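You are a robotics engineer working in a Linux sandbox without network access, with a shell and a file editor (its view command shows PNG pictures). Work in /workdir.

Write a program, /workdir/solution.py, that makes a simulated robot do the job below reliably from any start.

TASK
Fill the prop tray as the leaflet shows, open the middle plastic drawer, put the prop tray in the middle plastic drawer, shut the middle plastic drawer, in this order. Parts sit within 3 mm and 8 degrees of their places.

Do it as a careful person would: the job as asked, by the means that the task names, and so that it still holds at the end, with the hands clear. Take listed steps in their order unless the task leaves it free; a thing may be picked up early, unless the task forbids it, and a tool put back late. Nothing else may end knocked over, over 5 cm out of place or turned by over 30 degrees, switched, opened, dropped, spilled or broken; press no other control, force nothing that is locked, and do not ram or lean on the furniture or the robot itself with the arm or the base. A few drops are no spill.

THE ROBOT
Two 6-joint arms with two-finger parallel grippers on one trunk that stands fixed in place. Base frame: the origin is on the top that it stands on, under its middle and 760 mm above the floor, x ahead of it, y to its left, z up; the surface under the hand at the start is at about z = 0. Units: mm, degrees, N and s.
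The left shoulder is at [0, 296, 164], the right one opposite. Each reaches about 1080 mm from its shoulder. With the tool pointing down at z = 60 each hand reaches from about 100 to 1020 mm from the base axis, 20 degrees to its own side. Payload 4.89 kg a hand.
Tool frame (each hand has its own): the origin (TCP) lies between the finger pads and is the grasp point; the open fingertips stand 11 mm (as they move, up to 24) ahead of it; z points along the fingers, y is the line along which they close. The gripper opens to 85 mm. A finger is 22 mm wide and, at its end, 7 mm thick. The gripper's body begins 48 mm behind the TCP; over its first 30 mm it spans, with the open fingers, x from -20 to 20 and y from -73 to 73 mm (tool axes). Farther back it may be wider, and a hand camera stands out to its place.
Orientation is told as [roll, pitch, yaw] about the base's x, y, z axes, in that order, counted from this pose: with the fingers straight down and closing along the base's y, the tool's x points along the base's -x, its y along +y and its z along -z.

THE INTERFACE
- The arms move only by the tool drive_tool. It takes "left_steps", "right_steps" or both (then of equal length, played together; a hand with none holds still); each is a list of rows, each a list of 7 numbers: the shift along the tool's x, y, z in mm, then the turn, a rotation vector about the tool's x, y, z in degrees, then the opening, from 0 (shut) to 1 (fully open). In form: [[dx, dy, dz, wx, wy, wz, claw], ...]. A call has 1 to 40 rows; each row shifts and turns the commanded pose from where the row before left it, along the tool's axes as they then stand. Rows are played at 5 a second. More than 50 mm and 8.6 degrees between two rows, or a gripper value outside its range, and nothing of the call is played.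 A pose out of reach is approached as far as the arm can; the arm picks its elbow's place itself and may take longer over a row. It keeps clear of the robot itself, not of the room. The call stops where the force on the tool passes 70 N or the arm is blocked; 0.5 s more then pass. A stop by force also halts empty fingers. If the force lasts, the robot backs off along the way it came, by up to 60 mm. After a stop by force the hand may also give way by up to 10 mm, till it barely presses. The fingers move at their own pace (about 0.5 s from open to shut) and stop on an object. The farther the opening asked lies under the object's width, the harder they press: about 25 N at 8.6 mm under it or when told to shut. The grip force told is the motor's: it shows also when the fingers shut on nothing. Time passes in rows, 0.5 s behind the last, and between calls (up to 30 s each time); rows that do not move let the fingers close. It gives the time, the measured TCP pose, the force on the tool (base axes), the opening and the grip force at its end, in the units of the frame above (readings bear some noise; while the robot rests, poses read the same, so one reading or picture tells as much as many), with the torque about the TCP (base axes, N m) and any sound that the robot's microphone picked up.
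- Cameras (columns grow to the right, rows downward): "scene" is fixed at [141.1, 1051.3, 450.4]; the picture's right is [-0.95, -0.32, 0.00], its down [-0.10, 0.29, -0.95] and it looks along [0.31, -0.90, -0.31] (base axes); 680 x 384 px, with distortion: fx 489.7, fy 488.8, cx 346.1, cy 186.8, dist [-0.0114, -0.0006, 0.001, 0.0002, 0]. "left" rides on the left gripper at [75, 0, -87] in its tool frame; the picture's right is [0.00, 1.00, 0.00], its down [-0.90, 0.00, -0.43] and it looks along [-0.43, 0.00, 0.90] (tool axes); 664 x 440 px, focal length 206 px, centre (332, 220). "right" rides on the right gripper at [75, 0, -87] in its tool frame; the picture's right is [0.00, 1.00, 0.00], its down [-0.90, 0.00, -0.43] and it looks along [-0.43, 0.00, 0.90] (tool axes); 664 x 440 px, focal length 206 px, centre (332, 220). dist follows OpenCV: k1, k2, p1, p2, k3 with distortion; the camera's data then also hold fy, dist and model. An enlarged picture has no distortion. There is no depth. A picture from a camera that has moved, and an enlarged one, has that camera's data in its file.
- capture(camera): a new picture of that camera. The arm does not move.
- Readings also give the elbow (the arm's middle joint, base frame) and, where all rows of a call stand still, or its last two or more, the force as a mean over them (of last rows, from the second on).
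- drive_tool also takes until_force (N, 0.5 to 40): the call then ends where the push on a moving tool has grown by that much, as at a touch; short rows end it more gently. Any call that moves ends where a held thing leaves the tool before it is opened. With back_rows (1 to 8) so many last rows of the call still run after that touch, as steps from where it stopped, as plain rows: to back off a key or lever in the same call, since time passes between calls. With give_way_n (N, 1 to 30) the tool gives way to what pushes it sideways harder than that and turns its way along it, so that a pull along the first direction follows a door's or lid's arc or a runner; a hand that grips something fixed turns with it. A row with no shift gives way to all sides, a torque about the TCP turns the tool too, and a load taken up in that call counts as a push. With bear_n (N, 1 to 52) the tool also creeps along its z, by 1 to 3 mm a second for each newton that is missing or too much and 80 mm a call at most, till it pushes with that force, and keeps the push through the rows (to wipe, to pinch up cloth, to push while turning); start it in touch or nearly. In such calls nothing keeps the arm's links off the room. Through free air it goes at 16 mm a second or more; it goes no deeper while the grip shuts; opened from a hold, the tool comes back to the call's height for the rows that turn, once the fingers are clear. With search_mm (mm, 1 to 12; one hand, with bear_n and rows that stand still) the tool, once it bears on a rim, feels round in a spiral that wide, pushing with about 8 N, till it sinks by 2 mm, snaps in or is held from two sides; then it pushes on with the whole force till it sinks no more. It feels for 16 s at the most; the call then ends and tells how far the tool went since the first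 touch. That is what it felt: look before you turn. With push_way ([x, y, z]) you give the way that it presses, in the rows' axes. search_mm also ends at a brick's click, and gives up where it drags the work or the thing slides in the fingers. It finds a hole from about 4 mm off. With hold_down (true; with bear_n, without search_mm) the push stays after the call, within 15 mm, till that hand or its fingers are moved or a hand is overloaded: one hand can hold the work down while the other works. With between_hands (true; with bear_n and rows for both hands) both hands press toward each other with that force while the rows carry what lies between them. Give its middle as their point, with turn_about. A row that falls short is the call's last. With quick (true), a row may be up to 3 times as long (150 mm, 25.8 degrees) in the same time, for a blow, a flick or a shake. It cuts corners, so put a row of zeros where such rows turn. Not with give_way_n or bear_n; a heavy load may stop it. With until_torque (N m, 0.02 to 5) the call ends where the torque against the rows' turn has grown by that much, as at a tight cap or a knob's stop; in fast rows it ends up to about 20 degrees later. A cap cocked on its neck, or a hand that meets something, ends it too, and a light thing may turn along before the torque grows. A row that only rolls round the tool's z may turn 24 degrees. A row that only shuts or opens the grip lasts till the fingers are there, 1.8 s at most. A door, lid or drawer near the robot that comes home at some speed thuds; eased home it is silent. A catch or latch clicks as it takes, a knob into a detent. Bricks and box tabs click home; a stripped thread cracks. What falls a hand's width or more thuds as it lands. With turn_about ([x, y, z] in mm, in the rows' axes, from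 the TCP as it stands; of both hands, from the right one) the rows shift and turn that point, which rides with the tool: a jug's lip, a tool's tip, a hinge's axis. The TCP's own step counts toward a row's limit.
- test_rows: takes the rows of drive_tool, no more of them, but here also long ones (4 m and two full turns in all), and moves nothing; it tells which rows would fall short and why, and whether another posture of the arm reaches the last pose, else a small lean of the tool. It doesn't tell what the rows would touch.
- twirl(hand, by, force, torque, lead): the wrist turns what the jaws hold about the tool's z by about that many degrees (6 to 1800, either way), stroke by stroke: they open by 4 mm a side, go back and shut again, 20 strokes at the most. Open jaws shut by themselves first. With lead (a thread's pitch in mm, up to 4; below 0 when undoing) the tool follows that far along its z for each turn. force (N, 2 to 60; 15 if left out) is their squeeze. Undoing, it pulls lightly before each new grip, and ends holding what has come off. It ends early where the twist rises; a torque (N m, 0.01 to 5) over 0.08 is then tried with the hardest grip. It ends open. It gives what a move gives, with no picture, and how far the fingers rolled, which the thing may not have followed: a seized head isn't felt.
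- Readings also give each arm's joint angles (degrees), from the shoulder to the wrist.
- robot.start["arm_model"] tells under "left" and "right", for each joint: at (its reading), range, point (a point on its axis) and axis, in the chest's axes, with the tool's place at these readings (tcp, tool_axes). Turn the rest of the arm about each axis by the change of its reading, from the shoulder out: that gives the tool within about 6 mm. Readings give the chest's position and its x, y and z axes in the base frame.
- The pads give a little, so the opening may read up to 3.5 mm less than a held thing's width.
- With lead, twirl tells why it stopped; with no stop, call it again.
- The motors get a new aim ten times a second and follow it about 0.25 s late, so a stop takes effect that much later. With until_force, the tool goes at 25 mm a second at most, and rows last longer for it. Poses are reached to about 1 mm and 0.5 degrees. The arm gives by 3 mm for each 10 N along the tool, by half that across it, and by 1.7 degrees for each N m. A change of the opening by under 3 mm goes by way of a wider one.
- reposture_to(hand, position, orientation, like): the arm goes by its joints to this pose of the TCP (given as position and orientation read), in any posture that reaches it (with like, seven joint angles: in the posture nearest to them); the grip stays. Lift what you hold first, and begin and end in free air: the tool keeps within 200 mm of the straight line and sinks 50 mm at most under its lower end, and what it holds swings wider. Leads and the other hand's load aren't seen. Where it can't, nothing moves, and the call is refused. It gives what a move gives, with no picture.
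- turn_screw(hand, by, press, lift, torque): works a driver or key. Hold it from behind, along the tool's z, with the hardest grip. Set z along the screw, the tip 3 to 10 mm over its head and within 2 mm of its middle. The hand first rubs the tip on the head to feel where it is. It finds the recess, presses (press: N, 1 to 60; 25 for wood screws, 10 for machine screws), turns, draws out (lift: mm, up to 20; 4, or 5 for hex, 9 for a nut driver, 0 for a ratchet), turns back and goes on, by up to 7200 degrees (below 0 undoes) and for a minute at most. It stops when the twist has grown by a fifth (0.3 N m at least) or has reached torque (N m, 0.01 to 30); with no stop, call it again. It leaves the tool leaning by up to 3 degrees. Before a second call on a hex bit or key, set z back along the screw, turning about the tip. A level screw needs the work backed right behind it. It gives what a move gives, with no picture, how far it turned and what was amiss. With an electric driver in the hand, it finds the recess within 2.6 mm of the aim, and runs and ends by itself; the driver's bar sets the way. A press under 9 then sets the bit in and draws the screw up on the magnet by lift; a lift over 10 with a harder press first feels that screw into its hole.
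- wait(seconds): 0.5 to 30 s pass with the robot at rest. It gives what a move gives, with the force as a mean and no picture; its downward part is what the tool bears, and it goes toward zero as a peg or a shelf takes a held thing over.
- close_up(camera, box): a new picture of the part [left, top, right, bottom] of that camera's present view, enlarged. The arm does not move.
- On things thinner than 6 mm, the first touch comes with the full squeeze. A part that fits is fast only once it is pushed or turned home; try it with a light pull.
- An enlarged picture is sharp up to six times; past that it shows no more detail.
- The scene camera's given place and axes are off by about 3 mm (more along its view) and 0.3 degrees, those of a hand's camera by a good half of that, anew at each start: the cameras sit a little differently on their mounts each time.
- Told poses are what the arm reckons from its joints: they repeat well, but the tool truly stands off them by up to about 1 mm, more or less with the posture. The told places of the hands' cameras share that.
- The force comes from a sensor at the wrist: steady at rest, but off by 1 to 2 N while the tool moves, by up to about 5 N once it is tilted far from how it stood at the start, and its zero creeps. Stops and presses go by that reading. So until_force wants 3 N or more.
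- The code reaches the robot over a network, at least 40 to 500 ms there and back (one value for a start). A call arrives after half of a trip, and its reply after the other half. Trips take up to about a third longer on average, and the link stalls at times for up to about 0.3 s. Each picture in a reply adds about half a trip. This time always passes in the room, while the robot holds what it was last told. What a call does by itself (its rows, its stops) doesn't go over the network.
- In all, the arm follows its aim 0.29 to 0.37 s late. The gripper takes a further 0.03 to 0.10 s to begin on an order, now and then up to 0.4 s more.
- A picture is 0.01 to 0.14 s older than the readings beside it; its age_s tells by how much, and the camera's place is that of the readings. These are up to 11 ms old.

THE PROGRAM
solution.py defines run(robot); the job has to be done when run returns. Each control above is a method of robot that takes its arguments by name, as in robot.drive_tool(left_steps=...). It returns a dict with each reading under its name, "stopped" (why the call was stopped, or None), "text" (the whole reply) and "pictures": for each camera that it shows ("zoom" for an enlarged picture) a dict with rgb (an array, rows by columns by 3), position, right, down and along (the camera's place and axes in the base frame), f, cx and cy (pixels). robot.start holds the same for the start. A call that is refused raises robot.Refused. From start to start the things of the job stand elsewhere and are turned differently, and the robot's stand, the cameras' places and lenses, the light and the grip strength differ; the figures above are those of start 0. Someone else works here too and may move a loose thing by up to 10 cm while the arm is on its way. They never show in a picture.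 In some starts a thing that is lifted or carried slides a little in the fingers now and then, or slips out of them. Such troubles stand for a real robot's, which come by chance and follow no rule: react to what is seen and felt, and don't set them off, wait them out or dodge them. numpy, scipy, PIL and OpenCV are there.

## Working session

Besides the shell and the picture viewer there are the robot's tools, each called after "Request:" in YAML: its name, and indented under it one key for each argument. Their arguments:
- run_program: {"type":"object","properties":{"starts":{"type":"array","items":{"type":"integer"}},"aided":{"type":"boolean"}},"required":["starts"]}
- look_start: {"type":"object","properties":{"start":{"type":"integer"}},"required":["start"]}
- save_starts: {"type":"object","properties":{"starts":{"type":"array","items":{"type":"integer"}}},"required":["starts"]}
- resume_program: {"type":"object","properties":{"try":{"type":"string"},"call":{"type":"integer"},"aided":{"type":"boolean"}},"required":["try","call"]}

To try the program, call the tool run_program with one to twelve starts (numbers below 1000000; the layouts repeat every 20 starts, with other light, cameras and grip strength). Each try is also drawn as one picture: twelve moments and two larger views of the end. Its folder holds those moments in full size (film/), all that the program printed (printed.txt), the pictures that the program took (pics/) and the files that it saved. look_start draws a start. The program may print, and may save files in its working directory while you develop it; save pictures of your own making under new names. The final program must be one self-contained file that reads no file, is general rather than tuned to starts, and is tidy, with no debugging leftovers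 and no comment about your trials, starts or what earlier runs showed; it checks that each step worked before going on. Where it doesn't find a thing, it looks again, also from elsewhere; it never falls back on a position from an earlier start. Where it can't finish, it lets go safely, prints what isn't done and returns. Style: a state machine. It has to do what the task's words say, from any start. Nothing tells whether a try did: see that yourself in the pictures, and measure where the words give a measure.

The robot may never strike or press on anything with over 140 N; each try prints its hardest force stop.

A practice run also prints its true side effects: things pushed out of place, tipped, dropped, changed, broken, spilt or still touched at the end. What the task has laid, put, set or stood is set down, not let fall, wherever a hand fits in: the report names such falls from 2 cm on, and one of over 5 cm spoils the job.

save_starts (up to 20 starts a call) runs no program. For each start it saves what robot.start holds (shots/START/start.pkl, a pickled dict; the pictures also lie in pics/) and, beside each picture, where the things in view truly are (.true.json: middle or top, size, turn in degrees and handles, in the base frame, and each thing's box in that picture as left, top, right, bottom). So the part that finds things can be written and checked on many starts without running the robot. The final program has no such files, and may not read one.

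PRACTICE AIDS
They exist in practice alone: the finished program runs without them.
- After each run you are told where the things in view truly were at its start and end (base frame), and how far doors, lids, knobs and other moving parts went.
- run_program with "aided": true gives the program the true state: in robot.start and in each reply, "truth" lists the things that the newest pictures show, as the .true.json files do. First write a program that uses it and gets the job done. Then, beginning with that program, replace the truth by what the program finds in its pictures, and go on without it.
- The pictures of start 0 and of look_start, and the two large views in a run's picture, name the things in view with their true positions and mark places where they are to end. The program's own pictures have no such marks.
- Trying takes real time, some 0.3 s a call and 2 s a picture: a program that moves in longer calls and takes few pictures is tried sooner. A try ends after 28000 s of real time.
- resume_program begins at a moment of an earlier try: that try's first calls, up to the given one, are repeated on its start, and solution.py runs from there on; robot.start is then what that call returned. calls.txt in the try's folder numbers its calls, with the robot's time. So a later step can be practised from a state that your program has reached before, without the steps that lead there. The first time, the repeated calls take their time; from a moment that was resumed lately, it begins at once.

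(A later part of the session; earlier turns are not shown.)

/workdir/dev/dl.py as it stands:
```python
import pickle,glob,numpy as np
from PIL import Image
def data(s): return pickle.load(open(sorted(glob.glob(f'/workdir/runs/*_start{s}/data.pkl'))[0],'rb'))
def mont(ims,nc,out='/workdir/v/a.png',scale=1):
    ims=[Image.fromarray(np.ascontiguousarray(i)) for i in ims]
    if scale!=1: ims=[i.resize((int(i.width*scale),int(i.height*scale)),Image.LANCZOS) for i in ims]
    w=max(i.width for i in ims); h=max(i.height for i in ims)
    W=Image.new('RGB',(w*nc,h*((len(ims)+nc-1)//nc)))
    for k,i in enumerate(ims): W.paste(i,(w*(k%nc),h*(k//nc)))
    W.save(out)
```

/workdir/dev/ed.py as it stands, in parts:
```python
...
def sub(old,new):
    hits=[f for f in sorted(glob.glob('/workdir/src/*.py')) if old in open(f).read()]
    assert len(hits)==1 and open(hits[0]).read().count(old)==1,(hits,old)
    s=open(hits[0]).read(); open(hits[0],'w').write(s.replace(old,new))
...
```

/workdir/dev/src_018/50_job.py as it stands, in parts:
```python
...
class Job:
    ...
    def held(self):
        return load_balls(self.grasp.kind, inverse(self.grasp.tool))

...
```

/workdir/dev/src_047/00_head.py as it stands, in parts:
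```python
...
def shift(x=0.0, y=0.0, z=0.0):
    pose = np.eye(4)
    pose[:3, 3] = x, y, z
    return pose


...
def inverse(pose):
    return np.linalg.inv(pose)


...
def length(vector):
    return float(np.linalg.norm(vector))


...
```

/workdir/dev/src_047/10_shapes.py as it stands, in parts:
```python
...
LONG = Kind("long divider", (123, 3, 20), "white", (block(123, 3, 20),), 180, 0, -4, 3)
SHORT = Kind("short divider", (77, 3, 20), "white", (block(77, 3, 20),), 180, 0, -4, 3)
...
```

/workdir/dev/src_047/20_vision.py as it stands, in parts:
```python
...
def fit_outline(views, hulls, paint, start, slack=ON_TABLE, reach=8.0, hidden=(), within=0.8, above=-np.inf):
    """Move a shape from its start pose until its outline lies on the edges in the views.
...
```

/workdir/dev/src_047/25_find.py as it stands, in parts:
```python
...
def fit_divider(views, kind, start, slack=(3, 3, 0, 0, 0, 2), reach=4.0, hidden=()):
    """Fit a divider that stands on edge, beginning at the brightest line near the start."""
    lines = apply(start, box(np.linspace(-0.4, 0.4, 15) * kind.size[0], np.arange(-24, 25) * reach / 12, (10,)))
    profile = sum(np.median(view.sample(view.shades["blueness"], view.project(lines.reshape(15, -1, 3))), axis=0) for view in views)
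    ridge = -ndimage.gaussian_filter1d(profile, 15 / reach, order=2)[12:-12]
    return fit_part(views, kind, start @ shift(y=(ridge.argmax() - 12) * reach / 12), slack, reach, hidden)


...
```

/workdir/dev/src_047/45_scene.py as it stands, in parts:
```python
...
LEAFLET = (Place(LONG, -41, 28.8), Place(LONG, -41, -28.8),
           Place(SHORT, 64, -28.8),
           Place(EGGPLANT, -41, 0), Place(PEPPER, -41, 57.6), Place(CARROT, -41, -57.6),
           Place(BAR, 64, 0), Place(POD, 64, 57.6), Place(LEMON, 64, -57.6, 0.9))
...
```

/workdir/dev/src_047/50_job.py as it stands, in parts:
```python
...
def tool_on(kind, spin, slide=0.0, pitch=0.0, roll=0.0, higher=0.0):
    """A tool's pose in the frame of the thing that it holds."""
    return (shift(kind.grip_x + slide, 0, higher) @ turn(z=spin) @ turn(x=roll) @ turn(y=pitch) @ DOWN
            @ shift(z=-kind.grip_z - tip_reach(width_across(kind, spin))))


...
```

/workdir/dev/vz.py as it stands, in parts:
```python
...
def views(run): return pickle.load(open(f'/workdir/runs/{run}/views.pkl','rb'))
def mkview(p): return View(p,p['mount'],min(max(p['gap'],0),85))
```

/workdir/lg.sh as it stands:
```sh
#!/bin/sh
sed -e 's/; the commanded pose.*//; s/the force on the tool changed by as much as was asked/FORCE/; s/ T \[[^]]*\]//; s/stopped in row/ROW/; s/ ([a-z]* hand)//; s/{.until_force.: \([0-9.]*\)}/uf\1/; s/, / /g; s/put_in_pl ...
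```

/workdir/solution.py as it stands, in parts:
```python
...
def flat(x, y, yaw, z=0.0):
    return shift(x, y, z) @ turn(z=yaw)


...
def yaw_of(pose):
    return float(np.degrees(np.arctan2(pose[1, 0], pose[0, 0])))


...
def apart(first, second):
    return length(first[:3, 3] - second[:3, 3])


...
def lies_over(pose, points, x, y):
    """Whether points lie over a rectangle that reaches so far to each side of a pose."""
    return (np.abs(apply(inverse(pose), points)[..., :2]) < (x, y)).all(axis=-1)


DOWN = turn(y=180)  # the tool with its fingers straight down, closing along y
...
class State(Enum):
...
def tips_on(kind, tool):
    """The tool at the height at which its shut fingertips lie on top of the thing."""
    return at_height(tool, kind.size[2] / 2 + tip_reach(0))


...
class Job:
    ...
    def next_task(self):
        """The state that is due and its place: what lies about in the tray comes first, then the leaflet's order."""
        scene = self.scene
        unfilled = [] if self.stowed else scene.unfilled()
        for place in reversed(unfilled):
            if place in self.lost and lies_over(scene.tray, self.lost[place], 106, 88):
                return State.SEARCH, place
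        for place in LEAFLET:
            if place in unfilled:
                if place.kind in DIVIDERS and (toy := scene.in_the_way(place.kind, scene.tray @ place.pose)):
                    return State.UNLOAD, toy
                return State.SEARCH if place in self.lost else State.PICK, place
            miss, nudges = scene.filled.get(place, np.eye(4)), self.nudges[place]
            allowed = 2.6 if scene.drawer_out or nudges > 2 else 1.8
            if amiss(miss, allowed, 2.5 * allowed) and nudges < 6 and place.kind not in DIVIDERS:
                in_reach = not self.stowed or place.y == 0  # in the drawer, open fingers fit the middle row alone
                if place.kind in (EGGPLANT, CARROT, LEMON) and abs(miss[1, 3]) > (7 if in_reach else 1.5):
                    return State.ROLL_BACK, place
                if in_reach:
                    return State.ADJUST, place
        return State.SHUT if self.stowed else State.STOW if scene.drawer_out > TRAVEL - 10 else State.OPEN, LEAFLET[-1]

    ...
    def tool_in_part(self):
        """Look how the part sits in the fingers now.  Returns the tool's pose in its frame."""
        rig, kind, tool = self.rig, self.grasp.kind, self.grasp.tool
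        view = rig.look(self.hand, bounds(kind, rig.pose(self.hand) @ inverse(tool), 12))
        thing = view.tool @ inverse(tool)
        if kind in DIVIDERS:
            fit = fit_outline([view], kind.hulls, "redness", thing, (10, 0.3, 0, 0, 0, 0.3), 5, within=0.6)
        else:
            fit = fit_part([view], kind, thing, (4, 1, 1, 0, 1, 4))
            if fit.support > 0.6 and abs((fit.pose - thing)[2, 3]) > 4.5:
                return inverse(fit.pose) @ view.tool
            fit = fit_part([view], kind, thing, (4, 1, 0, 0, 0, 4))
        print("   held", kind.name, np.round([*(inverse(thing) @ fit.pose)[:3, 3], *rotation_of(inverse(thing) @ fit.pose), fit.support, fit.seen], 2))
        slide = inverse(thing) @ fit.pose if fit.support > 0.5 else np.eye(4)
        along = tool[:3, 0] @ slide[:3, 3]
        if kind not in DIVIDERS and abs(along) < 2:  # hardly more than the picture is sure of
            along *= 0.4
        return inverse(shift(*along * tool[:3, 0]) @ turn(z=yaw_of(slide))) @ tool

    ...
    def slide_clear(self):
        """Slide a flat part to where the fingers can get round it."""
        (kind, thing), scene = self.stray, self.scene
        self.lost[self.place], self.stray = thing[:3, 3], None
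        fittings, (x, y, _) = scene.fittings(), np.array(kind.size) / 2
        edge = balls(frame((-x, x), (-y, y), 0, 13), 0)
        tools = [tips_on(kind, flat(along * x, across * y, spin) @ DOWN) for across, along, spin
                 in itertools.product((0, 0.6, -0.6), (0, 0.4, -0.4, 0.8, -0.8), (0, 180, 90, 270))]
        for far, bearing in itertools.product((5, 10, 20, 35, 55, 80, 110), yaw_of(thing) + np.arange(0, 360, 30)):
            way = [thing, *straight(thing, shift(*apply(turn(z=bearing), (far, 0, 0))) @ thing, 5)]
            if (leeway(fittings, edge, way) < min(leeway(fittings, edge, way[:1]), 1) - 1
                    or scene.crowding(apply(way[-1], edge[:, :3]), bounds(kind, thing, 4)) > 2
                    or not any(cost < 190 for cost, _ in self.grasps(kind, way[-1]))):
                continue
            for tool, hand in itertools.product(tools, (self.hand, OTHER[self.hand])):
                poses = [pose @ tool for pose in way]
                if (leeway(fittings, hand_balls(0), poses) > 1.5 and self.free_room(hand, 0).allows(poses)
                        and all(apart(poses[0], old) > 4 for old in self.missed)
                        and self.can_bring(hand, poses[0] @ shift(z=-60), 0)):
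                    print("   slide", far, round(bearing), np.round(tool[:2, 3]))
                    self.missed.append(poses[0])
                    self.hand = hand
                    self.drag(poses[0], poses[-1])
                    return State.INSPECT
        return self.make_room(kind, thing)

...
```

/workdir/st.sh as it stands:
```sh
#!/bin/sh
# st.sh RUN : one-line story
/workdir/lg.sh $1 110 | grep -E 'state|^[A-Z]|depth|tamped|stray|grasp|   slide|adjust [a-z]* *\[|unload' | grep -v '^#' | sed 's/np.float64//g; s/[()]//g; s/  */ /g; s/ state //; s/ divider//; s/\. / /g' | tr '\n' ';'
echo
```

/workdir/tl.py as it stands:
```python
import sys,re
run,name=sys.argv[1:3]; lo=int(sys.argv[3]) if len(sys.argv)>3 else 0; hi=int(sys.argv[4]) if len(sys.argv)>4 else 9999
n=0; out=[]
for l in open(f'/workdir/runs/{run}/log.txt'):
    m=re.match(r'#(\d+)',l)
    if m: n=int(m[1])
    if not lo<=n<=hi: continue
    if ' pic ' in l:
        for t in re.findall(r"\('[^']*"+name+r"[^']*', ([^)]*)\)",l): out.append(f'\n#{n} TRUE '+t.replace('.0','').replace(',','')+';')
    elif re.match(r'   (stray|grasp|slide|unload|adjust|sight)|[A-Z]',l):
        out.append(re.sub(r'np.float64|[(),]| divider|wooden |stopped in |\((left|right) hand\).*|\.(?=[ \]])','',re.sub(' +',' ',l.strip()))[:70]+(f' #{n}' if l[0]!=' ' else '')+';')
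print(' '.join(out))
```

View /workdir/v/a.png

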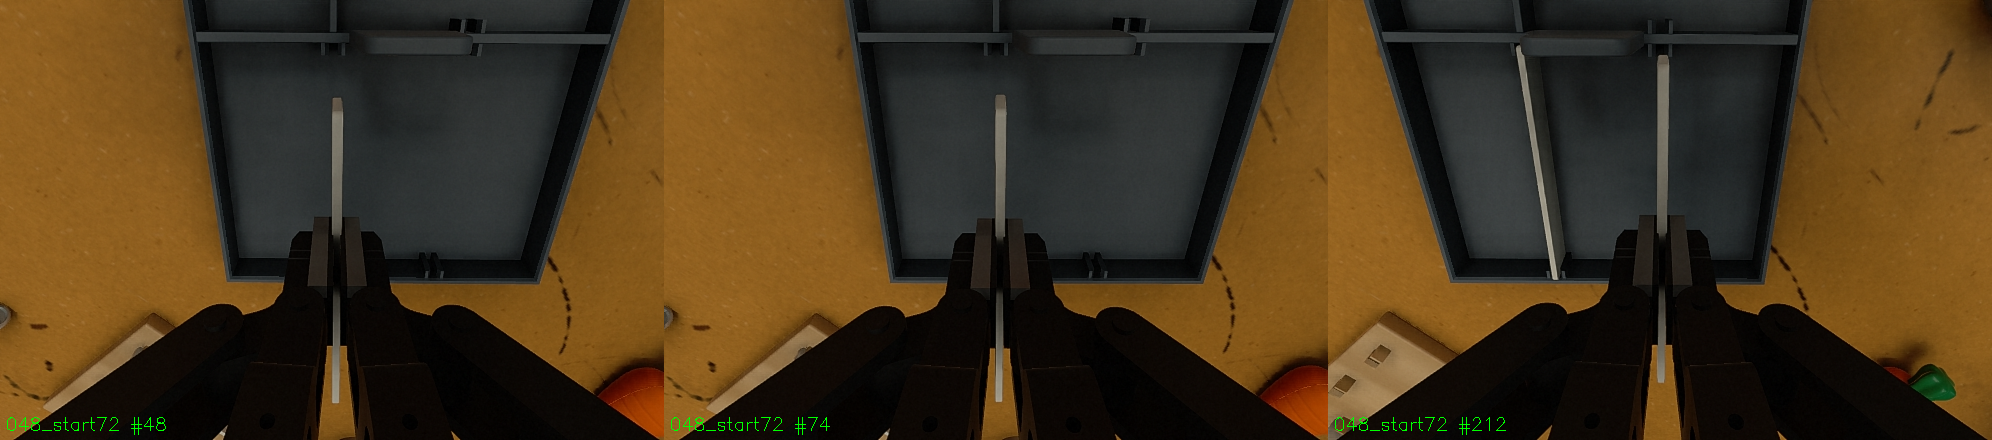

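```bash
cd /workdir && cat > /tmp/t2.py <<'E'
exec(open('/workdir/dev/vz.py').read())
import glob,os
from multiprocessing import Pool
def one(r):
    try: V=views(r)
    except Exception: return []
    res=[]
    for n,p in V.items():
        if not p['who'].endswith('tool_in_part') or p.get('place') not in (0,1,2) or p.get('tool') is None: continue
        kind=LEAFLET[p['place']].kind
        v=mkview(p); thing=v.tool@inverse(p['tool'])
        T=[t for t in p['truth'] or [] if t['name']==kind.name and t['centre'][2]>50]
        tx=(inverse(thing)@np.r_[T[0]['centre'],1])[0] if T else np.nan
        out=[]
        for x in (0,-8,8,-16,16):
            fit=fit_outline([v],kind.hulls,"redness",thing@shift(x),(10,0.3,0,0,0,0.3),5,within=0.6)
            out.append(((inverse(thing)@fit.pose)[0,3],fit.support,fit.seen))
        res.append((r,n,kind.name,tx,np.array(out)))
    return res
runs=sorted(os.path.basename(d) for d in glob.glob('/workdir/runs/0[34]*_start*'))
with Pool(os.cpu_count()) as P: R=sum(P.map(one,runs),[])
pickle.dump(R,open('/tmp/held.pkl','wb'))
print(len(R))
for r,n,k,tx,o in R:
    b=np.argmax(o[:,1]+[0.02,0,0,0,0])
    if abs(o[b,0]-o[0,0])>1 or abs(o[0,0]-tx)>2 or o[0,1]<0.93: print(r,n,k,round(tx,1),'->',round(o[b,0],1),' '.join(f'{a:.1f}/{s:.2f}/{e:.2f}' for a,s,e in o))
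E
nproc; time python3 /tmp/t2.py
```

```text
2
155
039_start47 79 long divider 1.2 -> 4.3 1.1/0.97/0.37 -8.0/0.82/0.41 1.2/0.97/0.37 -16.0/0.78/0.44 4.3/1.00/0.34
039_start49 28 long divider 0.3 -> 3.1 0.4/0.98/0.38 -5.7/0.94/0.42 3.1/1.00/0.36 -16.0/0.82/0.45 7.6/0.95/0.33
039_start52 28 long divider 1.6 -> 4.6 1.6/0.97/0.37 -6.2/0.87/0.41 1.7/0.97/0.37 -16.0/0.85/0.45 4.6/1.00/0.34
040_start59 28 long divider 0.8 -> -1.2 -1.2/1.00/0.37 -6.0/0.93/0.41 4.2/1.00/0.35 -16.0/0.88/0.45 5.7/0.92/0.35
046_start73 98 long divider 0.2 -> 5.8 0.7/0.95/0.37 -6.2/0.91/0.40 0.8/0.95/0.37 -16.0/0.79/0.45 5.8/1.00/0.33
047_start75 200 short divider 0.5 -> 7.3 1.2/0.96/0.32 -12.9/0.80/0.47 7.3/1.00/0.27 -18.6/0.77/0.47 9.9/0.94/0.24
048_start70 186 short divider 0.3 -> 0.3 0.3/0.88/0.32 0.2/0.88/0.32 0.3/0.88/0.32 -8.4/0.68/0.42 13.0/0.75/0.22
048_start70 266 short divider 0.8 -> 0.5 0.5/0.88/0.34 -3.1/0.82/0.38 0.6/0.88/0.34 -8.3/0.71/0.42 11.3/0.83/0.24
048_start72 48 long divider 11.7 -> 12.3 -1.9/0.78/0.37 -6.9/0.78/0.41 12.3/1.00/0.29 -16.0/0.70/0.46 12.4/1.00/0.29
048_start72 74 long divider 10.6 -> 11.3 -0.6/0.80/0.38 -6.7/0.78/0.41 11.3/0.97/0.30 -16.0/0.76/0.47 11.3/0.97/0.30
048_start72 100 long divider 12.4 -> 13.4 -6.5/0.71/0.41 -6.5/0.73/0.41 13.4/1.00/0.28 -16.0/0.70/0.46 13.5/1.00/0.28
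048_start72 126 long divider 14.2 -> 15.6 -2.1/0.73/0.38 -6.8/0.71/0.41 6.2/0.78/0.34 -16.0/0.68/0.46 15.6/1.00/0.27
048_start72 152 long divider 15.9 -> 16.6 -2.3/0.72/0.37 -6.9/0.73/0.41 7.2/0.71/0.33 -16.0/0.63/0.45 16.6/1.00/0.26
048_start72 256 short divider -0.5 -> 1.5 1.5/1.00/0.31 -12.9/0.74/0.46 1.5/1.00/0.31 -12.9/0.74/0.46 8.4/1.00/0.26
real	0m9.598s
user	0m14.165s
sys	0m2.796s
```

```bash
cd /workdir && cat > /tmp/t3.py <<'E'
exec(open('/workdir/dev/vz.py').read())
import glob,os,re
from multiprocessing import Pool
def one(r):
    try: V=views(r)
    except Exception: return []
    res=[]; g=None
    for l in open(f'/workdir/runs/{r}/log.txt'):
        m=re.match(r'   grasp (long|short) divider \w+ \d+ True \S+ \[(.*?)\]',l)
        if m: g=(m[1],[float(x) for x in m[2].split()])
        elif l.startswith('   grasp'): g=None
        m=re.match(r'#(\d+) pic \S*sight',l)
        if m and g:
            n=int(m[1]); p=V[n]; v=mkview(p); kind=LONG if g[0]=='long' else SHORT
            thing=v.tool@inverse(tool_on(kind,0)); thing[:3,3]=g[1]
            T=[t for t in p['truth'] or [] if t['name']==kind.name and length(np.array(t['centre'])-g[1])<25]
            tx=(inverse(thing)@np.r_[T[0]['centre'],1])[0] if T else np.nan
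            out=[]
            for x in (0,-10,10):
                fit=fit_divider([v],kind,thing@shift(x),reach=6)
                out.append(((inverse(thing)@fit.pose)[0,3],fit.support,fit.seen))
            res.append((r,n,kind.name,tx,np.array(out)))
    return res
runs=sorted(os.path.basename(d) for d in glob.glob('/workdir/runs/0[34]*_start*'))
with Pool(os.cpu_count()) as P: R=sum(P.map(one,runs),[])
print(len(R))
for r,n,k,tx,o in R:
    b=np.argmax(o[:,1])
    if abs(o[b,0]-o[0,0])>1 or abs(o[0,0]-tx)>2 or o[0,1]<0.9: print(r,n,k,round(tx,1),'->',round(o[b,0],1),' '.join(f'{a:.1f}/{s:.2f}/{e:.2f}' for a,s,e in o))
E
time python3 /tmp/t3.py
```

```text
212
036_start45 67 short divider 0.1 -> -4.5 -0.6/0.97/1.00 -4.5/0.97/1.00 12.3/0.80/1.00
039_start50 67 short divider -2.0 -> -4.8 -0.8/0.97/1.00 -4.8/0.99/1.00 10.0/0.82/1.00
039_start51 67 short divider -1.1 -> -4.6 -1.8/0.99/1.00 -4.6/0.99/1.00 12.7/0.80/1.00
040_start55 67 short divider -2.0 -> -6.6 -1.3/0.97/1.00 -6.6/0.99/1.00 12.2/0.77/1.00
040_start59 67 short divider -2.1 -> -4.5 -0.8/0.96/1.00 -4.5/0.97/1.00 12.3/0.79/1.00
045_start64 103 short divider -0.2 -> 0.1 0.1/0.89/1.00 -10.5/0.79/1.00 9.5/0.79/1.00
045_start65 19 long divider 2.0 -> -0.0 -0.0/1.00/1.00 -8.4/0.94/1.00 11.3/0.96/1.00
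045_start65 61 long divider 2.1 -> 0.0 0.0/1.00/1.00 -8.3/0.95/1.00 10.1/0.94/1.00
045_start68 85 short divider 2.0 -> -0.2 -0.2/1.00/1.00 -6.6/0.99/1.00 10.6/0.87/1.00
047_start75 19 long divider 5.0 -> 5.0 -0.0/0.96/1.00 -5.4/0.92/1.00 5.0/1.00/1.00
048_start70 39 long divider 1.0 -> -1.1 -1.1/1.00/1.00 -8.0/0.94/1.00 9.2/0.93/1.00
048_start70 87 short divider 0.1 -> -6.1 -0.3/0.96/1.00 -6.1/0.96/1.00 12.1/0.80/1.00
048_start72 39 long divider 12.8 -> 11.9 1.2/0.83/1.00 -10.0/0.74/1.00 11.9/0.91/1.00
048_start72 65 long divider 10.0 -> 10.4 0.0/0.93/1.00 -10.0/0.87/1.00 10.4/0.99/1.00
048_start72 91 long divider 9.2 -> 10.0 -2.9/0.92/1.00 -10.0/0.87/1.00 10.0/0.99/1.00
048_start72 117 long divider 11.3 -> 9.2 -3.1/0.92/1.00 -10.0/0.83/1.00 9.2/0.99/1.00
048_start72 143 long divider 14.2 -> 11.6 0.0/0.91/1.00 -10.0/0.82/1.00 11.6/0.99/1.00
real	0m9.243s
user	0m16.010s
sys	0m1.505s
```

```bash
cd /workdir && ./st.sh 048_start62 | cut -c700-3000; ./lg.sh 048_start62 200 | grep -E "sits egg|state (ADJ|STOW|OPEN|SHUT|ROLL)|adjust" | tail -30; python3 tl.py 048_start62 eggpl 150 600 | grep -o "^#[0-9]* TRUE[^;]*" | tail; python3 tl.py 048_start62 tray 150 600 | grep -o "^#[0-9]* TRUE[^;]*" | tail -5
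```

```text
] [-20 0 23.];HAND_OVER;SET_ASIDE;PICK; grasp short right 9 True 23 [ 460 -135 10.] [-0 0 20.];PLACE; depth 0.3 0;INSPECT;PICK; grasp eggplant right 24 True 51.3 [ 210 -176 16.] [16 0 21.];PLACE;INSPECT;PICK; grasp pepper right 167 False 52.6 [ 533 -288 22.] [-5 0 15.];SET_ASIDE;PICK; grasp pepper right 20 True 62.6 [ 520 -165 22.] [ 6 0 19.];PLACE;INSPECT;PICK; grasp carrot right 35 True 50 [295 235 20.] [16 -0 20.];PICK: the carrot is not where it was;RECOVER;INSPECT;SEARCH; stray [0.99 40 293.4 234.9 20.0];PICK; grasp carrot left 19 True 50 [293 235 20.] [16 0 20.];PLACE;INSPECT;PICK; grasp wooden bar left 7 True 52 [564 71 8.] [-0 0 26.];PLACE;PLACE: TEST DROP wooden bar at row 13 of 15;RECOVER;INSPECT;SEARCH; stray [1.0 32 193.6 63.6 20.0];PICK; grasp wooden bar left 172 False 25 [194 64 20.] [16 0 32.];SET_ASIDE;INSPECT;ADJUST; adjust eggplant [-2.2 -5 4.6];INSPECT;ADJUST; adjust pepper [0.7 3.1 2.6];INSPECT;SEARCH; stray [0.99 15 420.1 218.2 7.5];PICK; grasp wooden bar left 3 True 52 [420 218 8.] [-0 0 26.];PLACE;INSPECT;PICK; grasp coffee pod left 6 True 65 [405 296 22.] [-0 0 22.];PLACE;INSPECT;PICK; grasp lemon right 38 True 71 [ 346 -479 26.] [-0 0 16.];PLACE;INSPECT;OPEN;STOW;INSPECT;SHUT;WITHDRAW;The job is done.;
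#314 706.7 experiment/adjust/lift_in_cell/come_down/feel_to/spoiled l n8 uf5.0 [178.3 42.8 74.6] [0.1 0.1 105.0] F [0.4 0.6 0.3] gap 37.3 0.0 
#315 708.8 experiment/adjust/lift_in_cell/come_down/feel_to/spoiled l n6 uf5.0 [178.4 43.4 48.6] [0.1 0.1 105.0] F [0.6 0.4 0.1] gap 37.3 0.1 
#316 710.3 experiment/adjust/lift_in_cell/grip/spoiled l n2  [178.3 43.4 48.7] [0.1 0.1 105.0] F [0.4 0.5 0.4] gap 28.1 3.0 
#317 711.6 experiment/adjust/lift_in_cell/spoiled l n2  [179.3 44.0 52.2] [0.1 0.1 105.0] F [-0.1 0.2 -0.6] gap 28.1 3.6 
#318 712.8 experiment/adjust/come_down/feel_to/spoiled l n1 uf5.0 [182.8 42.5 52.0] [0.1 0.1 100.3] F [0.8 0.9 -0.2] gap 28.1 3.9 
#319 714.5 experiment/adjust/set_down/spoiled l n4 uf3 [182.7 42.3 49.2] [0.1 0.1 100.3] F [0.2 0.9 -0.2] gap 28.1 4.1 
#320 715.8 experiment/adjust/set_down/let_go/grip/spoiled l n2  [182.6 42.3 49.1] [-0.4 -0.1 100.3] F [0.1 0.7 0.3] gap 31.5 0.0 
#321 718.4 experiment/adjust/set_down/let_go/spoiled l n8  [182.6 42.5 98.7] [-0.4 -0.1 100.3] F [0.7 0.3 -0.6] gap 31.5 0.1 
   sits eggplant [-0.48 -1.32  0.21  0.97]
   state ADJUST
   adjust pepper [0.7 3.1 2.6]
#325 724.3 experiment/adjust/lift_in_cell/bring/grip/spoiled l n2  [179.8 61.3 160.4] [0.1 0.1 100.3] F [0.5 0.4 -0.8] gap 48.3 0.0 
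#326 726.4 experiment/adjust/lift_in_cell/bring/travel/spoiled l n6  [240.5 62.4 108.9] [-0.1 -0.3 103.0] F [0.1 0.3 0.1] gap 48.3 0.1 
#327 728.9 experiment/adjust/lift_in_cell/come_down/feel_to/spoiled l n8 uf5.0 [240.5 62.2 73.2] [-0.1 -0.3 103.0] F [0.3 0.3 0.2] gap 48.3 0.1 
#328 731.1 experiment/adjust/lift_in_cell/come_down/feel_to/spoiled l n6 uf5.0 [240.7 62.1 47.4] [-0.1 -0.3 103.0] F [0.5 0.4 0.2] gap 48.3 0.0 
#329 732.6 experiment/adjust/lift_in_cell/grip/spoiled l n2  [240.7 62.1 47.7] [-0.1 -0.2 103.0] F [0.6 0.3 0.9] gap 42.3 11.3 
#330 734.0 experiment/adjust/lift_in_cell/spoiled l n2  [241.3 62.7 50.6] [-0.1 -0.3 103.0] F [0.5 0.5 -0.3] gap 42.3 10.7 
#331 735.1 experiment/adjust/come_down/feel_to/spoiled l n1 uf5.0 [237.9 62.8 51.6] [0.1 0.3 100.8] F [0.8 0.3 -0.5] gap 42.3 11.3 
#332 737.2 experiment/adjust/set_down/spoiled l n4 uf3 [237.8 62.4 47.7] [0.1 0.3 100.8] F [0.3 0.8 0.5] gap 42.3 11.5 ROW 4: FORCE
#333 738.3 experiment/adjust/set_down/spoiled l n1  [238.0 62.4 48.6] [0.1 0.3 100.8] F [0.5 0.9 -0.2] gap 42.3 11.8 
#334 739.9 experiment/adjust/set_down/let_go/grip/spoiled l n2  [238.1 62.3 48.6] [0.3 -0.1 100.8] F [0.4 0.8 -0.2] gap 45.5 0.1 
#335 742.4 experiment/adjust/set_down/let_go/spoiled l n8  [237.7 62.5 98.6] [0.2 -0.1 100.8] F [0.5 0.8 -0.2] gap 45.5 0.0 
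   sits eggplant [-0.45 -1.17  0.37  0.97]
   sits eggplant [-0.57 -1.38  0.39  0.97]
   sits eggplant [-0.49 -1.28  0.63  0.98]
   sits eggplant [-0.68 -1.44  0.56  0.98]
   state OPEN
   state STOW
   sits eggplant [-0.49 -1.36  0.86  1.  ]
   state SHUT
#194 TRUE [193 -12 139] -80 0
#196 TRUE [181 57 82] -80 0
#205 TRUE [181 57 20] -79 0
#287 TRUE [165 54 18] -69 74
#310 TRUE [174 57 18] -69 67
#324 TRUE [177 56 18] -74 67
#338 TRUE [178 56 18] -74 67
#431 TRUE [487 -211 225] -126 67
#439 TRUE [509 -230 141] -126 67
#450 TRUE [662 -365 141] -126 67
#185 TRUE [188 16 28] -80 0
#431 TRUE [463 -244 235] -131 0
#439 TRUE [484 -263 150] -132 0
#450 TRUE [637 -398 150] -132 0
```

```bash
cd /workdir && cat dev/ed.py && cat > /tmp/e1.py <<'E'
exec(open('/workdir/dev/ed.py').read())
sub('''        for place in reversed(unfilled):
            if place in self.lost and lies_over(scene.tray, self.lost[place], 106, 88):
                return State.SEARCH, place
''','''        for place, spot in self.lost.items():
            if place in unfilled and lies_over(scene.tray, spot, 106, 88):
                return State.SEARCH, place
''')
sub('''            fit = fit_outline([view], kind.hulls, "redness", thing, (10, 0.3, 0, 0, 0, 0.3), 5, within=0.6)
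''','''            fit = max((fit_outline([view], kind.hulls, "redness", thing @ shift(x), (10, 0.3, 0, 0, 0, 0.3), 5,
                                   within=0.6) for x in (0, 9, -9, 18, -18)), key=lambda fit: min(fit.support, 0.85))
''')
sub('''        tools = [tips_on(kind, flat(along * x, across * y, spin) @ DOWN) for across, along, spin
                 in itertools.product((0, 0.6, -0.6), (0, 0.4, -0.4, 0.8, -0.8), (0, 180, 90, 270))]
        for far, bearing in itertools.product((5, 10, 20, 35, 55, 80, 110), yaw_of(thing) + np.arange(0, 360, 30)):
''','''        tries = self.visits[State.SLIDE_CLEAR]  # each try presses elsewhere, and every fourth makes room instead
        presses = itertools.product((0, 0.6, -0.6), np.roll((0, 0.4, -0.4, 0.8, -0.8), 1 - tries), (0, 180, 90, 270))
        tools = [tips_on(kind, flat(along * x, across * y, spin) @ DOWN) for across, along, spin in presses]
        distances = (5, 10, 20, 35, 55, 80, 110) if tries % 4 else ()
        for far, bearing in itertools.product(distances, yaw_of(thing) + np.arange(0, 360, 30)):
''')
sub('''                        and all(apart(poses[0], old) > 4 for old in self.missed)
''','')
sub('''                    self.missed.append(poses[0])
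''','')
E
python3 /tmp/e1.py && ./build.sh final && awk 'length>120{print FILENAME": "FNR": "length}' solution.py; cat src/10_shapes.py src/30_arm.py src/40_rig.py
```

```text
import glob
def sub(old,new):
    hits=[f for f in sorted(glob.glob('/workdir/src/*.py')) if old in open(f).read()]
    assert len(hits)==1 and open(hits[0]).read().count(old)==1,(hits,old)
    s=open(hits[0]).read(); open(hits[0],'w').write(s.replace(old,new))
def span(a,b,new):
    hits=[f for f in sorted(glob.glob('/workdir/src/*.py')) if a in open(f).read()]
    assert len(hits)==1 and open(hits[0]).read().count(a)==1,(hits,a)
    s=open(hits[0]).read(); i=s.index(a); j=s.index(b,i+1) if b else len(s); open(hits[0],'w').write(s[:i]+new+s[j:])
2029 solution.py
solution.py: 585: 132
solution.py: 905: 122
solution.py: 1137: 123
solution.py: 1156: 121
solution.py: 1157: 121
solution.py: 1715: 123
solution.py: 1723: 125
solution.py: 1789: 126
solution.py: 1830: 128
solution.py: 1944: 122
# ---------------------------------------------------------------- the things of the job

def box(xs, ys, zs):
    return np.array(list(itertools.product(xs, ys, zs)), float).reshape(-1, 3)


def block(long, wide, high):
    return box((-long / 2, long / 2), (-wide / 2, wide / 2), (-high / 2, high / 2))


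def lathe(*profile):
    """Points on a body turned about its x axis, from (x, radius) pairs."""
    angles = np.linspace(0, 2 * np.pi, 36, endpoint=False)
    return np.array([(x, r * np.cos(a), r * np.sin(a)) for x, r in profile for a in angles])


def lying(pitch, *hulls):
    """A tapered body as it lies: its axis rises toward the thick end."""
    return tuple(apply(shift(20) @ turn(y=-pitch) @ shift(-20), hull) for hull in hulls)


def upright(*profile):
    """Points on a body turned about its z axis, from (z, radius) pairs."""
    return lathe(*profile)[:, [1, 2, 0]]


@dataclass(frozen=True, eq=False)
class Kind:
    """A kind of thing.  Its frame sits in its middle, with x along it and z up."""
    name: str
    size: tuple
    paint: str           # the colour class that shows it (see View.paint)
    hulls: tuple         # convex pieces that make up its outline
    period: float = 360  # it looks the same after a turn by this much about z
    grip_x: float = 0.0  # where along it the fingers take it
    grip_z: float = 0.0  # how high over its middle the fingertips end
    width: float = 0.0   # its width there
    settle: float = 0.0  # how far it settles along x when it is let go, since its thin end droops in the fingers

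    @property
    def points(self):
        return np.vstack(self.hulls)

    @property
    def body(self):
        """Its points and the ground under them."""
        return np.vstack([self.points, self.points * (1, 1, 0) - self.size[2] / 2 * UP])


LONG = Kind("long divider", (123, 3, 20), "white", (block(123, 3, 20),), 180, 0, -4, 3)
SHORT = Kind("short divider", (77, 3, 20), "white", (block(77, 3, 20),), 180, 0, -4, 3)
PEPPER = Kind("pepper", (102, 45, 45), "red", lying(
    4.8, lathe((-50.5, 4), (-49.7, 9), (-48.3, 11.8), (-46.3, 13.7), (-41, 15.8), (-33, 17.2), (-17, 18.9),
               (-2, 20.3), (14, 22.5), (21.5, 23.1), (29, 22.8), (37, 21), (39.5, 18.8), (41.5, 14))),
    360, 6, -3.5, 42.6)
EGGPLANT = Kind("eggplant", (91, 32, 31), "violet", lying(
    4.1, lathe((-38, 5), (-35, 7.5), (-28, 10.2), (-14, 12.2), (0, 13.7), (21, 15.5), (28, 15.4), (35, 14.4),
               (38.2, 13.8), (40.7, 12.1), (42.7, 9.8), (44.2, 5.8), (45.2, 1)),
    lathe((-45.3, 2.5), (-44, 3.8), (-38, 5))),
    360, 16, -2.5, 31.3, -1.8)
CARROT = Kind("carrot", (114, 40, 40), "carrot", lying(
    12.7, lathe((-59.3, 0.6), (-58.3, 2.2), (-56.8, 3.2), (-54.8, 4.1), (-28, 11), (-9, 15.6), (0, 17.7),
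                (9, 19.2), (19, 20), (24, 19.1), (28, 17.8), (32, 14), (34, 10)),
    lathe((34, 6), (40, 7), (50, 10.2), (54, 9.5), (57, 5))),
    360, 16, -3, 40, -1.8)
LEMON = Kind("lemon", (70, 51, 51), "yellow", (
    lathe((-31, 7.8), (-28.5, 12), (-25.5, 15.8), (-20.5, 19.8), (-15.5, 22.5), (-10, 24.1), (-5, 25),
          (0, 25.3), (5, 25), (10, 24.1), (15.5, 22.5), (20.5, 19.8), (25.5, 15.6), (28.5, 11.7), (31, 7.8)),
    lathe((-35, 1), (-34.3, 3.8), (-33, 5.8), (-31, 7.8), (31, 7.8), (33, 5.8), (34.3, 3.8), (35, 1))),
    180, 0, -5, 51)
BAR = Kind("wooden bar", (62, 32, 15), "blue", (
    np.vstack([block(61.8, 31.8, 10), block(60.3, 30.3, 13.4), block(57, 27, 15)]),), 180, 0, 2.5, 32)
POD = Kind("coffee pod", (46, 46, 44), "lid", (upright((22, 22.6)),), 1, 0, 0, 45)
DIVIDERS = (LONG, SHORT)
BULKY = (PEPPER, CARROT, POD, LEMON)  # they stand high enough out of their cells to be taken out again
TOPPLED = {kind: Kind(kind.name, (kind.size[0], 20, 3), "white", (block(kind.size[0], 20, 3),), 180, 0, -1, 20)
           for kind in DIVIDERS}  # dividers that lie on their side
STRIPS = (*DIVIDERS, *TOPPLED.values())
TOPPLED[BAR] = Kind(BAR.name, (62, 15, 32), "blue", (BAR.points[:, (0, 2, 1)],), 180, 0, 0, 15)

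TRAY_FLOOR, TRAY_RIM, RACK_TOP = 4.0, 22.0, 12.0
TRAY_BODY = (box((-106, 106), (-88, 88), (0, TRAY_RIM)),)  # its frame lies in its underside
TAB_BODY = box((19, 27), (-26, 26), (TRAY_RIM, 56))        # the tray is carried by it
TRAY_WALLS = (*(box((x - 1.5, x + 1.5), (-88, 88), (0, TRAY_RIM)) for x in (-104.5, 23, 104.5)),
              *(box((x, 106), (y - 1.5, y + 1.5), (0, TRAY_RIM)) for x, y in ((-106, -86.5), (23, 28.8), (-106, 86.5))))
RACK_BODY = (box((-69, 69), (-63.5, 63.5), (0, RACK_TOP)),)
LEAFLET_SHEET = (np.vstack([box((0,), (-212, 212), (0,)), box((153,), (-212, 212), (259,))]),)
LEAFLET_STAND = np.vstack([*LEAFLET_SHEET, box((190,), (-212, 212), (0,))])
CABINET_SHELL = np.array([  # its frame lies on the table under the handles, and x is the way that drawers shut
    (min(x + back, 329), side * max(y - inset, 0), z)
    for x, y in ((16.1, 0), (17.5, 62), (21.8, 124.5), (25.5, 133.2), (34, 137), (317, 137), (329, 124.5))
    for z, back, inset in ((28.6, -1.7, 3.2), (281.8, 0, 0), (287.7, 3.2, 3.2)) for side in (-1, 1)])
LOW_HANDLE, HANDLE, TOP_HANDLE = (np.array([
    (21 - (26 - inset) * np.cos(a), (54 - inset) * np.sin(a), top - drop)
    for a in np.radians(range(-90, 91, 10)) for inset, drop in ((0, 10), (3, 0))]) for top in (105, 186, 267))
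CABINET_BODY = (CABINET_SHELL, LOW_HANDLE, HANDLE, TOP_HANDLE)
DRAWER_RIM = np.array([(x, side * y, 184) for x, y in ((17.9, 108.4), (21.3, 116.3), (29.2, 119.7), (260, 119.7))
                       for side in (-1, 1)])

FULL_GAP = 85.0


def tip_reach(gap):
    """How far the fingertips stand ahead of the TCP: they swing forward as they close."""
    return np.sqrt(57.5 ** 2 - (gap / 2 - 5.5) ** 2) - 33


def finger_pads(gap):
    """The two pads in the tool's frame: plates with rounded tips."""
    tip, corner = tip_reach(gap), 4.7
    edge = [(10.9, tip - 37.5)] + [(10.9 - corner * (1 - np.cos(a)), tip - corner * (1 - np.sin(a)))
                                   for a in np.radians([0, 22.5, 45, 67.5, 90])]
    pad = np.array([(way * x, y, z) for x, z in edge for way in (-1, 1) for y in (gap / 2, gap / 2 + 6.5)])
    return pad, pad * (1, -1, 1)


# ---------------------------------------------------------------- the arms and what they keep clear of

def cross(a, b):
    return np.array([a[1] * b[2] - a[2] * b[1], a[2] * b[0] - a[0] * b[2], a[0] * b[1] - a[1] * b[0]])


def balls(points, radius):
    """Rows of x, y, z and radius."""
    return np.column_stack([points, np.broadcast_to(radius, len(points))])


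def moved(pose, spheres):
    return balls(apply(pose, spheres[:, :3]), spheres[:, 3])


def hand_balls(gap):
    """The gripper with its camera, in the tool's frame."""
    half, tip, knuckle = gap / 2, tip_reach(gap), -68 - gap / 4
    finger = [(7, half + 3.5, tip - 4, 4), (4, half + 6.5, tip - 13, 7), (4, half + 6.5, tip - 27, 7),
              (8, half + 8, tip - 47, 12), (6, half + 22, tip - 50, 10),
              (5, half / 2 + 41, (tip - 50 + knuckle) / 2, 11), (3, 54 + gap / 12, knuckle, 13)]
    body = [(0, -18, -78, 27), (0, 18, -78, 27), (0, 0, -118, 41), (0, 0, -150, 41), (0, 0, -182, 42),
            (0, 0, -214, 42), (82, 0, -101, 24), (52, 0, -116, 14), (-42, 0, -96, 20), (-42, 0, -116, 20)]
    return np.array([(a * x, b * y, z, r) for x, y, z, r in finger for a in (-1, 1) for b in (-1, 1)] + body)


class Arm:
    """One arm, worked out as a right arm (the left one is its mirror image)."""

    def __init__(self, model, chest):
        points = np.array(model["point"]) + chest
        across = np.array(model["axis"][1])
        self.base = points[0]
        self.mirror = np.array([1.0, -np.sign(self.base[1]), 1.0])
        sideways = (points - self.base) @ across
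        planar = points - np.outer(sideways, across)
        self.shoulder_side, self.elbow_side, self.wrist_side = np.abs(sideways[[1, 3, 5]])
        self.upper, self.fore = length(planar[3] - planar[1]), length(planar[4] - planar[3])
        to_tcp = np.array(model["tcp"]) + chest - points[5]
        self.wrist, self.tool = abs(to_tcp @ model["axis"][5]), abs(to_tcp @ model["axis"][6])
        self.limits = np.delete(np.array(model["range"], float), 2, axis=0) + (2, -2)
        self.limits[2, 0], self.limits[4] = 10, (20, 145)  # short of stretching out and of folding the wrist up
        self.flipped = False  # whether the wrist stands over a level tool, instead of hanging under it

    def posture(self, pose):
        """The arm as balls with its tool at this pose, and the least travel left in a joint; None if out of reach."""
        x, z = pose[:3, 0] * self.mirror, pose[:3, 2] * self.mirror
        hub = (pose[:3, 3] - self.base) * self.mirror - self.tool * z
        radius = np.hypot(hub[0], hub[1])
        if radius < self.wrist_side + 30:
            return None
        pan = np.arctan2(hub[1], hub[0]) - np.arcsin(self.wrist_side / radius)
        out, side = np.array([np.cos(pan), np.sin(pan), 0.0]), np.array([-np.sin(pan), np.cos(pan), 0.0])
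        link = unit(cross(side, z) if self.flipped else cross(z, side))
        wrist = hub - self.wrist * link
        r, h = wrist @ out, wrist[2]
        cosine = (r * r + h * h - self.upper ** 2 - self.fore ** 2) / (2 * self.upper * self.fore)
        if abs(cosine) > 1:
            return None
        bend = np.arccos(cosine)
        lean = np.arctan2(r, h) - np.arctan2(self.fore * np.sin(bend), self.upper + self.fore * cosine)
        joints = np.degrees([pan, lean, bend, lean + bend + np.arctan2(link[2], link @ out),
                             np.arccos(z @ side), np.arctan2(cross(link, -x) @ z, link @ -x)])
        travel = min((joints - self.limits[:, 0]).min(), (self.limits[:, 1] - joints).min())
        elbow = self.upper * (np.sin(lean) * out + np.cos(lean) * UP)
        knee = r * out + h * UP + self.elbow_side * side
        chain = np.vstack([
            balls([hub, hub - 22 * z, (hub + wrist) / 2, wrist - 20 * link, (wrist + knee) / 2, knee - 20 * side], 50),
            balls(np.linspace(knee, elbow + self.elbow_side * side, 8), (46, 46, 46, 46, 46, 46, 52, 70)),
            balls(np.linspace(elbow, 0 * UP, 6) + self.shoulder_side * side, (78, 58, 58, 58, 58, 78)),
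            balls([0 * UP, -100 * UP], 78)])
        return balls(chain[:, :3] * self.mirror + self.base, chain[:, 3]), travel


def spacing(first, second):
    """The least room between two sets of balls."""
    return (np.linalg.norm(first[:, None, :3] - second[:, :3], axis=2) - first[:, 3:] - second[:, 3]).min()


class Solid:
    """A convex obstacle."""
    FACETS = np.array([unit(v) for v in itertools.product(range(-2, 3), repeat=3) if 2 in np.abs(v)])

    def __init__(self, points, pose=np.eye(4)):
        self.normals = np.vstack([self.FACETS, ConvexHull(points).equations[:, :3]]) @ pose[:3, :3].T
        self.offsets = (apply(pose, points) @ self.normals.T).max(axis=0)

    def distances(self, points):
        return (points @ self.normals.T - self.offsets).max(axis=1)

    def spacing(self, spheres):
        return (self.distances(spheres[:, :3]) - spheres[:, 3]).min()


def leeway(solids, spheres, poses):
    """The least room between any of the solids and these balls at any of the poses."""
    spheres = np.vstack([moved(pose, spheres) for pose in poses])
    return min(solid.spacing(spheres) for solid in solids)


CAMERA_POSTS = {"post": box((50, 225), (-780, -600), (0, 530)),  # they stand by the robot's trunk
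                "mast": box((-200, 15), (-25, 25), (0, 900)),
                "foot": np.vstack([box((-200, 68), (-28, 28), (0, 86)), box((-35, 35), (-50, 50), (0, 48))])}
CLUTTER_TOP = 68.0  # nothing loose on the table is higher
NO_LOAD = np.zeros((0, 4))


def lean_and_twist(pose):
    """A tool's pose as a turn about the upright, followed by a lean (a rotation vector)."""
    axis = cross(-UP, pose[:3, 2])
    lean = unit(axis) * np.degrees(np.arctan2(length(axis), -pose[2, 2]))
    return lean, yaw_of(turn(*-lean) @ pose @ DOWN)


def shares(rows, ease=0):
    """How much of a way is done after each row; easing in and out takes so many rows more."""
    count = int(max(np.ceil(rows), 1)) + ease
    paces = np.minimum(np.minimum(np.arange(count) + 1, count - np.arange(count)), ease + 1)
    return np.cumsum(paces) / paces.sum()


def blend(start, goal, share):
    return shift(*(goal - start)[:3, 3] * share) @ start @ turn(*rotation_of(inverse(start) @ goal) * share)


def straight(start, goal, step=30.0, angle=7.0):
    """Poses from start (left out) to goal."""
    return [blend(start, goal, share) for share in shares(max(apart(start, goal) / step, askew(start, goal) / angle))]


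def swing(start, goal, centre, long_way):
    """Poses that lead round a centre from start (left out) to goal, easing in and out."""
    ends = []
    for pose in (start, goal):
        x, y, _ = pose[:3, 3] - centre
        lean, twist = lean_and_twist(pose)
        ends.append(np.array([np.hypot(x, y), np.arctan2(y, x), pose[2, 3], twist, *lean]))
    change = ends[1] - ends[0]
    change[3] = wrap(change[3]) - long_way * np.copysign(360, wrap(change[3]))
    far = length(change[:3] * (1, max(ends[0][0], ends[1][0]), 1))
    poses = []
    for share in shares(max(far / 40, (abs(change[3]) + length(change[4:])) / 8), 1):
        radius, bearing, z, twist, *lean = ends[0] + share * change
        poses.append(shift(centre[0] + radius * np.cos(bearing), centre[1] + radius * np.sin(bearing), z)
                     @ turn(*lean) @ turn(z=twist) @ DOWN)
    return poses


class Room:
    """Tells where one hand may be, with its fingers as they stand and what it holds, and finds it a way."""

    def __init__(self, arm, other_arm, solids, gap=FULL_GAP, load=NO_LOAD):
        self.arm, self.other_arm, self.solids = arm, other_arm, list(solids)
        self.hand = np.vstack([hand_balls(gap), load])

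    def lowest(self, pose):
        return (self.hand[:, :3] @ pose[2, :3] - self.hand[:, 3]).min() + pose[2, 3]

    def raised(self, pose, floor):
        return shift(z=max(0.0, floor - self.lowest(pose))) @ pose

    def clearance(self, pose):
        """The least room round hand and arm; the arm is asked for more, since it is known less well."""
        posture = self.arm.posture(pose)
        if posture is None:
            return -np.inf
        (arm, travel), hand = posture, moved(pose, self.hand)
        body = np.vstack([hand, arm + (0, 0, 0, 5)])
        return min(3 * travel, spacing(body, self.other_arm) - 20, spacing(hand, arm[6:]), spacing(arm[:6], arm[14:]),
                   (arm[:6, 2] - arm[:6, 3]).min() - CLUTTER_TOP, *(solid.spacing(body) for solid in self.solids))

    def allows(self, poses, margin=8.0, floor=-np.inf):
        return all(self.lowest(pose) >= floor and self.clearance(pose) >= margin for pose in poses)

    def route(self, start, goal, floor=CLUTTER_TOP):
        """Poses that lead up, over and down from start to goal, as low as there is room; None if there are none."""
        if self.clearance(goal) < 0:
            return None
        tightest = min(self.clearance(start), self.clearance(goal), 24.0)
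        margin = max(min(tightest / 2, tightest - 2), -15.0)
        twists = [lean_and_twist(pose)[1] for pose in (start, goal)]
        detours = [[]] + [[flat(x, np.copysign(y, self.arm.base[1]), twist) @ DOWN for twist in twists]
                          for x, y in ((360, 170), (420, 0))]
        for stops, extra in itertools.product(detours, (6, 60, 140, 240, 330)):
            corners = [self.raised(pose, floor + extra) for pose in (start, *stops, goal)]
            path, descent = straight(start, corners[0]), straight(corners[-1], goal)
            if not self.allows(path + descent, margin):
                continue
            for a, b in zip(corners, corners[1:]):
                legs = (swing(a, b, self.arm.base, long_way) for long_way in (False, True))
                leg = next((leg for leg in legs if self.allows(leg, margin, floor)), None)
                if leg is None:
                    break
                path += leg
            else:
                return path + descent
        return None


# ---------------------------------------------------------------- driving the robot

class Rig:
    """The robot, with its latest readings."""

    def __init__(self, robot):
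        self.robot, self.reading = robot, robot.start
        self.arms = {hand: Arm(robot.start["arm_model"][hand], robot.start["chest position"]) for hand in HANDS}
        self.mount = dict.fromkeys(HANDS, Fit(MOUNT, 0.4, 0.0))
        self.aim = {hand: self.pose(hand) for hand in HANDS}  # the commanded pose, as far as it can be reckoned
        self.doubt = dict.fromkeys(HANDS, 1.0)                # the variance of its position
        self.opening = dict.fromkeys(HANDS, FULL_GAP)

    def pose(self, hand):
        pose = shift(*self.reading[hand + "_position"])
        pose[:3, :3] = Rotation.from_euler("xyz", self.reading[hand + "_orientation"], degrees=True).as_matrix()
        return pose @ DOWN

    def gap(self, hand):
        return float(np.clip(self.reading[hand + "_finger_gap"], 0, FULL_GAP))

    def holds(self, hand):
        return self.gap(hand) > self.opening[hand] + 1.5

    def follow(self, hand, poses, **options):
        """Play a path.  Returns why it was stopped, or None."""
        rows, at = [], self.aim[hand]
        for pose in poses:  # the robot rounds each row, so the next one makes up for that
            step = inverse(at) @ pose
            way, twist = np.round(step[:3, 3], 1), np.round(rotation_of(step), 2)
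            rows.append([*way.tolist(), *twist.tolist(), self.opening[hand] / FULL_GAP])
            at = at @ shift(*way) @ turn(*twist)
        for first in range(0, len(rows), 40):
            self.reading = self.robot.drive_tool(**{hand + "_steps": rows[first:first + 40]}, **options)
            if self.reading["stopped"]:
                break
        self._reckon(hand, self.pose(hand) if "bear_n" in options else poses[-1])
        return self.reading["stopped"]

    def _reckon(self, hand, goal):
        """The joints stick and slip round the commanded pose: making up for all of that would only double it."""
        pose = self.pose(hand)
        print("     off", np.round([*(pose - goal)[:3, 3], *rotation_of(pose @ inverse(goal))], 1))
        if self.reading["stopped"] or apart(pose, goal) > 6:
            self.aim[hand], self.doubt[hand] = pose, 0.05
            return
        doubt = self.doubt[hand] + 0.005 + (0.002 * apart(self.aim[hand], goal)) ** 2
        share = doubt / (doubt + 0.12)
        self.aim[hand], self.doubt[hand] = blend(goal, pose, 0.15), doubt * (1 - share)
        self.aim[hand][:3, 3] = blend(goal, pose, share)[:3, 3]

    def move(self, hand, goal, step=15.0, **options):
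        return self.follow(hand, straight(self.aim[hand], goal, step, min(step, 7.0)), **options)

    def glide(self, hand, poses, step=10.0, **options):
        """Play a path slowly, easing to a halt at its corners and wherever a call has to end."""
        path = [self.aim[hand]] + poses
        legs = [np.hstack([(b - a)[:3, 3], 4 * rotation_of(b @ inverse(a))]) / step for a, b in zip(path, poses)]
        marks = np.cumsum([0] + [length(leg) for leg in legs])
        corners = (mark for mark, a, b in zip(marks[1:], legs, legs[1:]) if unit(a) @ unit(b) < 0.8)
        halts = [0, *(mark for mark in corners if 0.5 < mark < marks[-1] - 0.5), marks[-1]]
        for begin, end in zip(halts, halts[1:]):
            cuts = np.linspace(begin, end, int((end - begin) / 36) + 2)
            for a, b in zip(cuts, cuts[1:]):
                places = np.interp(a + (b - a) * shares(b - a, 3), marks, np.arange(len(path)) * (1 - 1e-9))
                if self.follow(hand, [blend(path[int(at)], path[int(at) + 1], at % 1) for at in places], **options):
                    return self.reading["stopped"]
        return None

    def rest(self, hand, rows=2, **options):
        self.follow(hand, [self.aim[hand]] * rows, **options)

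    def grip(self, hand, gap):
        self.opening[hand] = float(np.clip(gap, 0, FULL_GAP))
        self.rest(hand)

    def reposture(self, hand, goal, flipped):
        """Go to a pose by the joints, with the wrist flipped or not."""
        orientation = Rotation.from_matrix((goal @ DOWN)[:3, :3]).as_euler("xyz", degrees=True)
        self.reading = self.robot.reposture_to(hand=hand, position=goal[:3, 3].tolist(), orientation=orientation.tolist(),
                                               like=[0, 0, 0, 90, *((-20, -40) if flipped else (90, 50)), 0])
        self.aim[hand], self.arms[hand].flipped = self.pose(hand), self.reading[hand + "_joint angles"][5] < 0

    def look(self, hand, points=None):
        """A view from a hand's camera, enlarged to the given points if there are any."""
        if self.opening[hand] == FULL_GAP and self.mount[hand].support < 0.7:
            self._calibrate(hand)
        if points is not None:
            local = apply(inverse(self.pose(hand) @ MOUNT), points)
            pixels = np.clip(LENS_CENTRE + LENS_F * local[:, :2] / np.maximum(local[:, 2:], 1), 0, 2 * LENS_CENTRE)
            share = max(((np.ptp(pixels, axis=0) / 2 + 6) / LENS_CENTRE).max(), 1 / 5)
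            if share < 0.9:
                half = LENS_CENTRE * share
                middle = np.clip((pixels.min(axis=0) + pixels.max(axis=0)) / 2, half, 2 * LENS_CENTRE - half)
                part = [int(round(v)) for v in (*(middle - half), *(middle + half))]
                return self._view(hand, self.robot.close_up(camera=hand, box=part)["pictures"]["zoom"])
        return self._view(hand, self.robot.capture(camera=hand)["pictures"][hand])

    def _calibrate(self, hand):
        """Learn where the camera sits, unless the open fingers were made out better before another background."""
        fit = fit_mount(self.robot.close_up(camera=hand, box=FINGER_BOX)["pictures"]["zoom"])
        print("   mount", hand, np.round([*(fit.pose - MOUNT)[:3, 3], fit.support], 2))
        best = max(fit, self.mount[hand], key=lambda fit: fit.support)
        self.mount[hand] = Fit(best.pose, best.support + 0.02, best.seen)

    def _view(self, hand, picture):
        return View(picture, self.mount[hand].pose, self.gap(hand))
```

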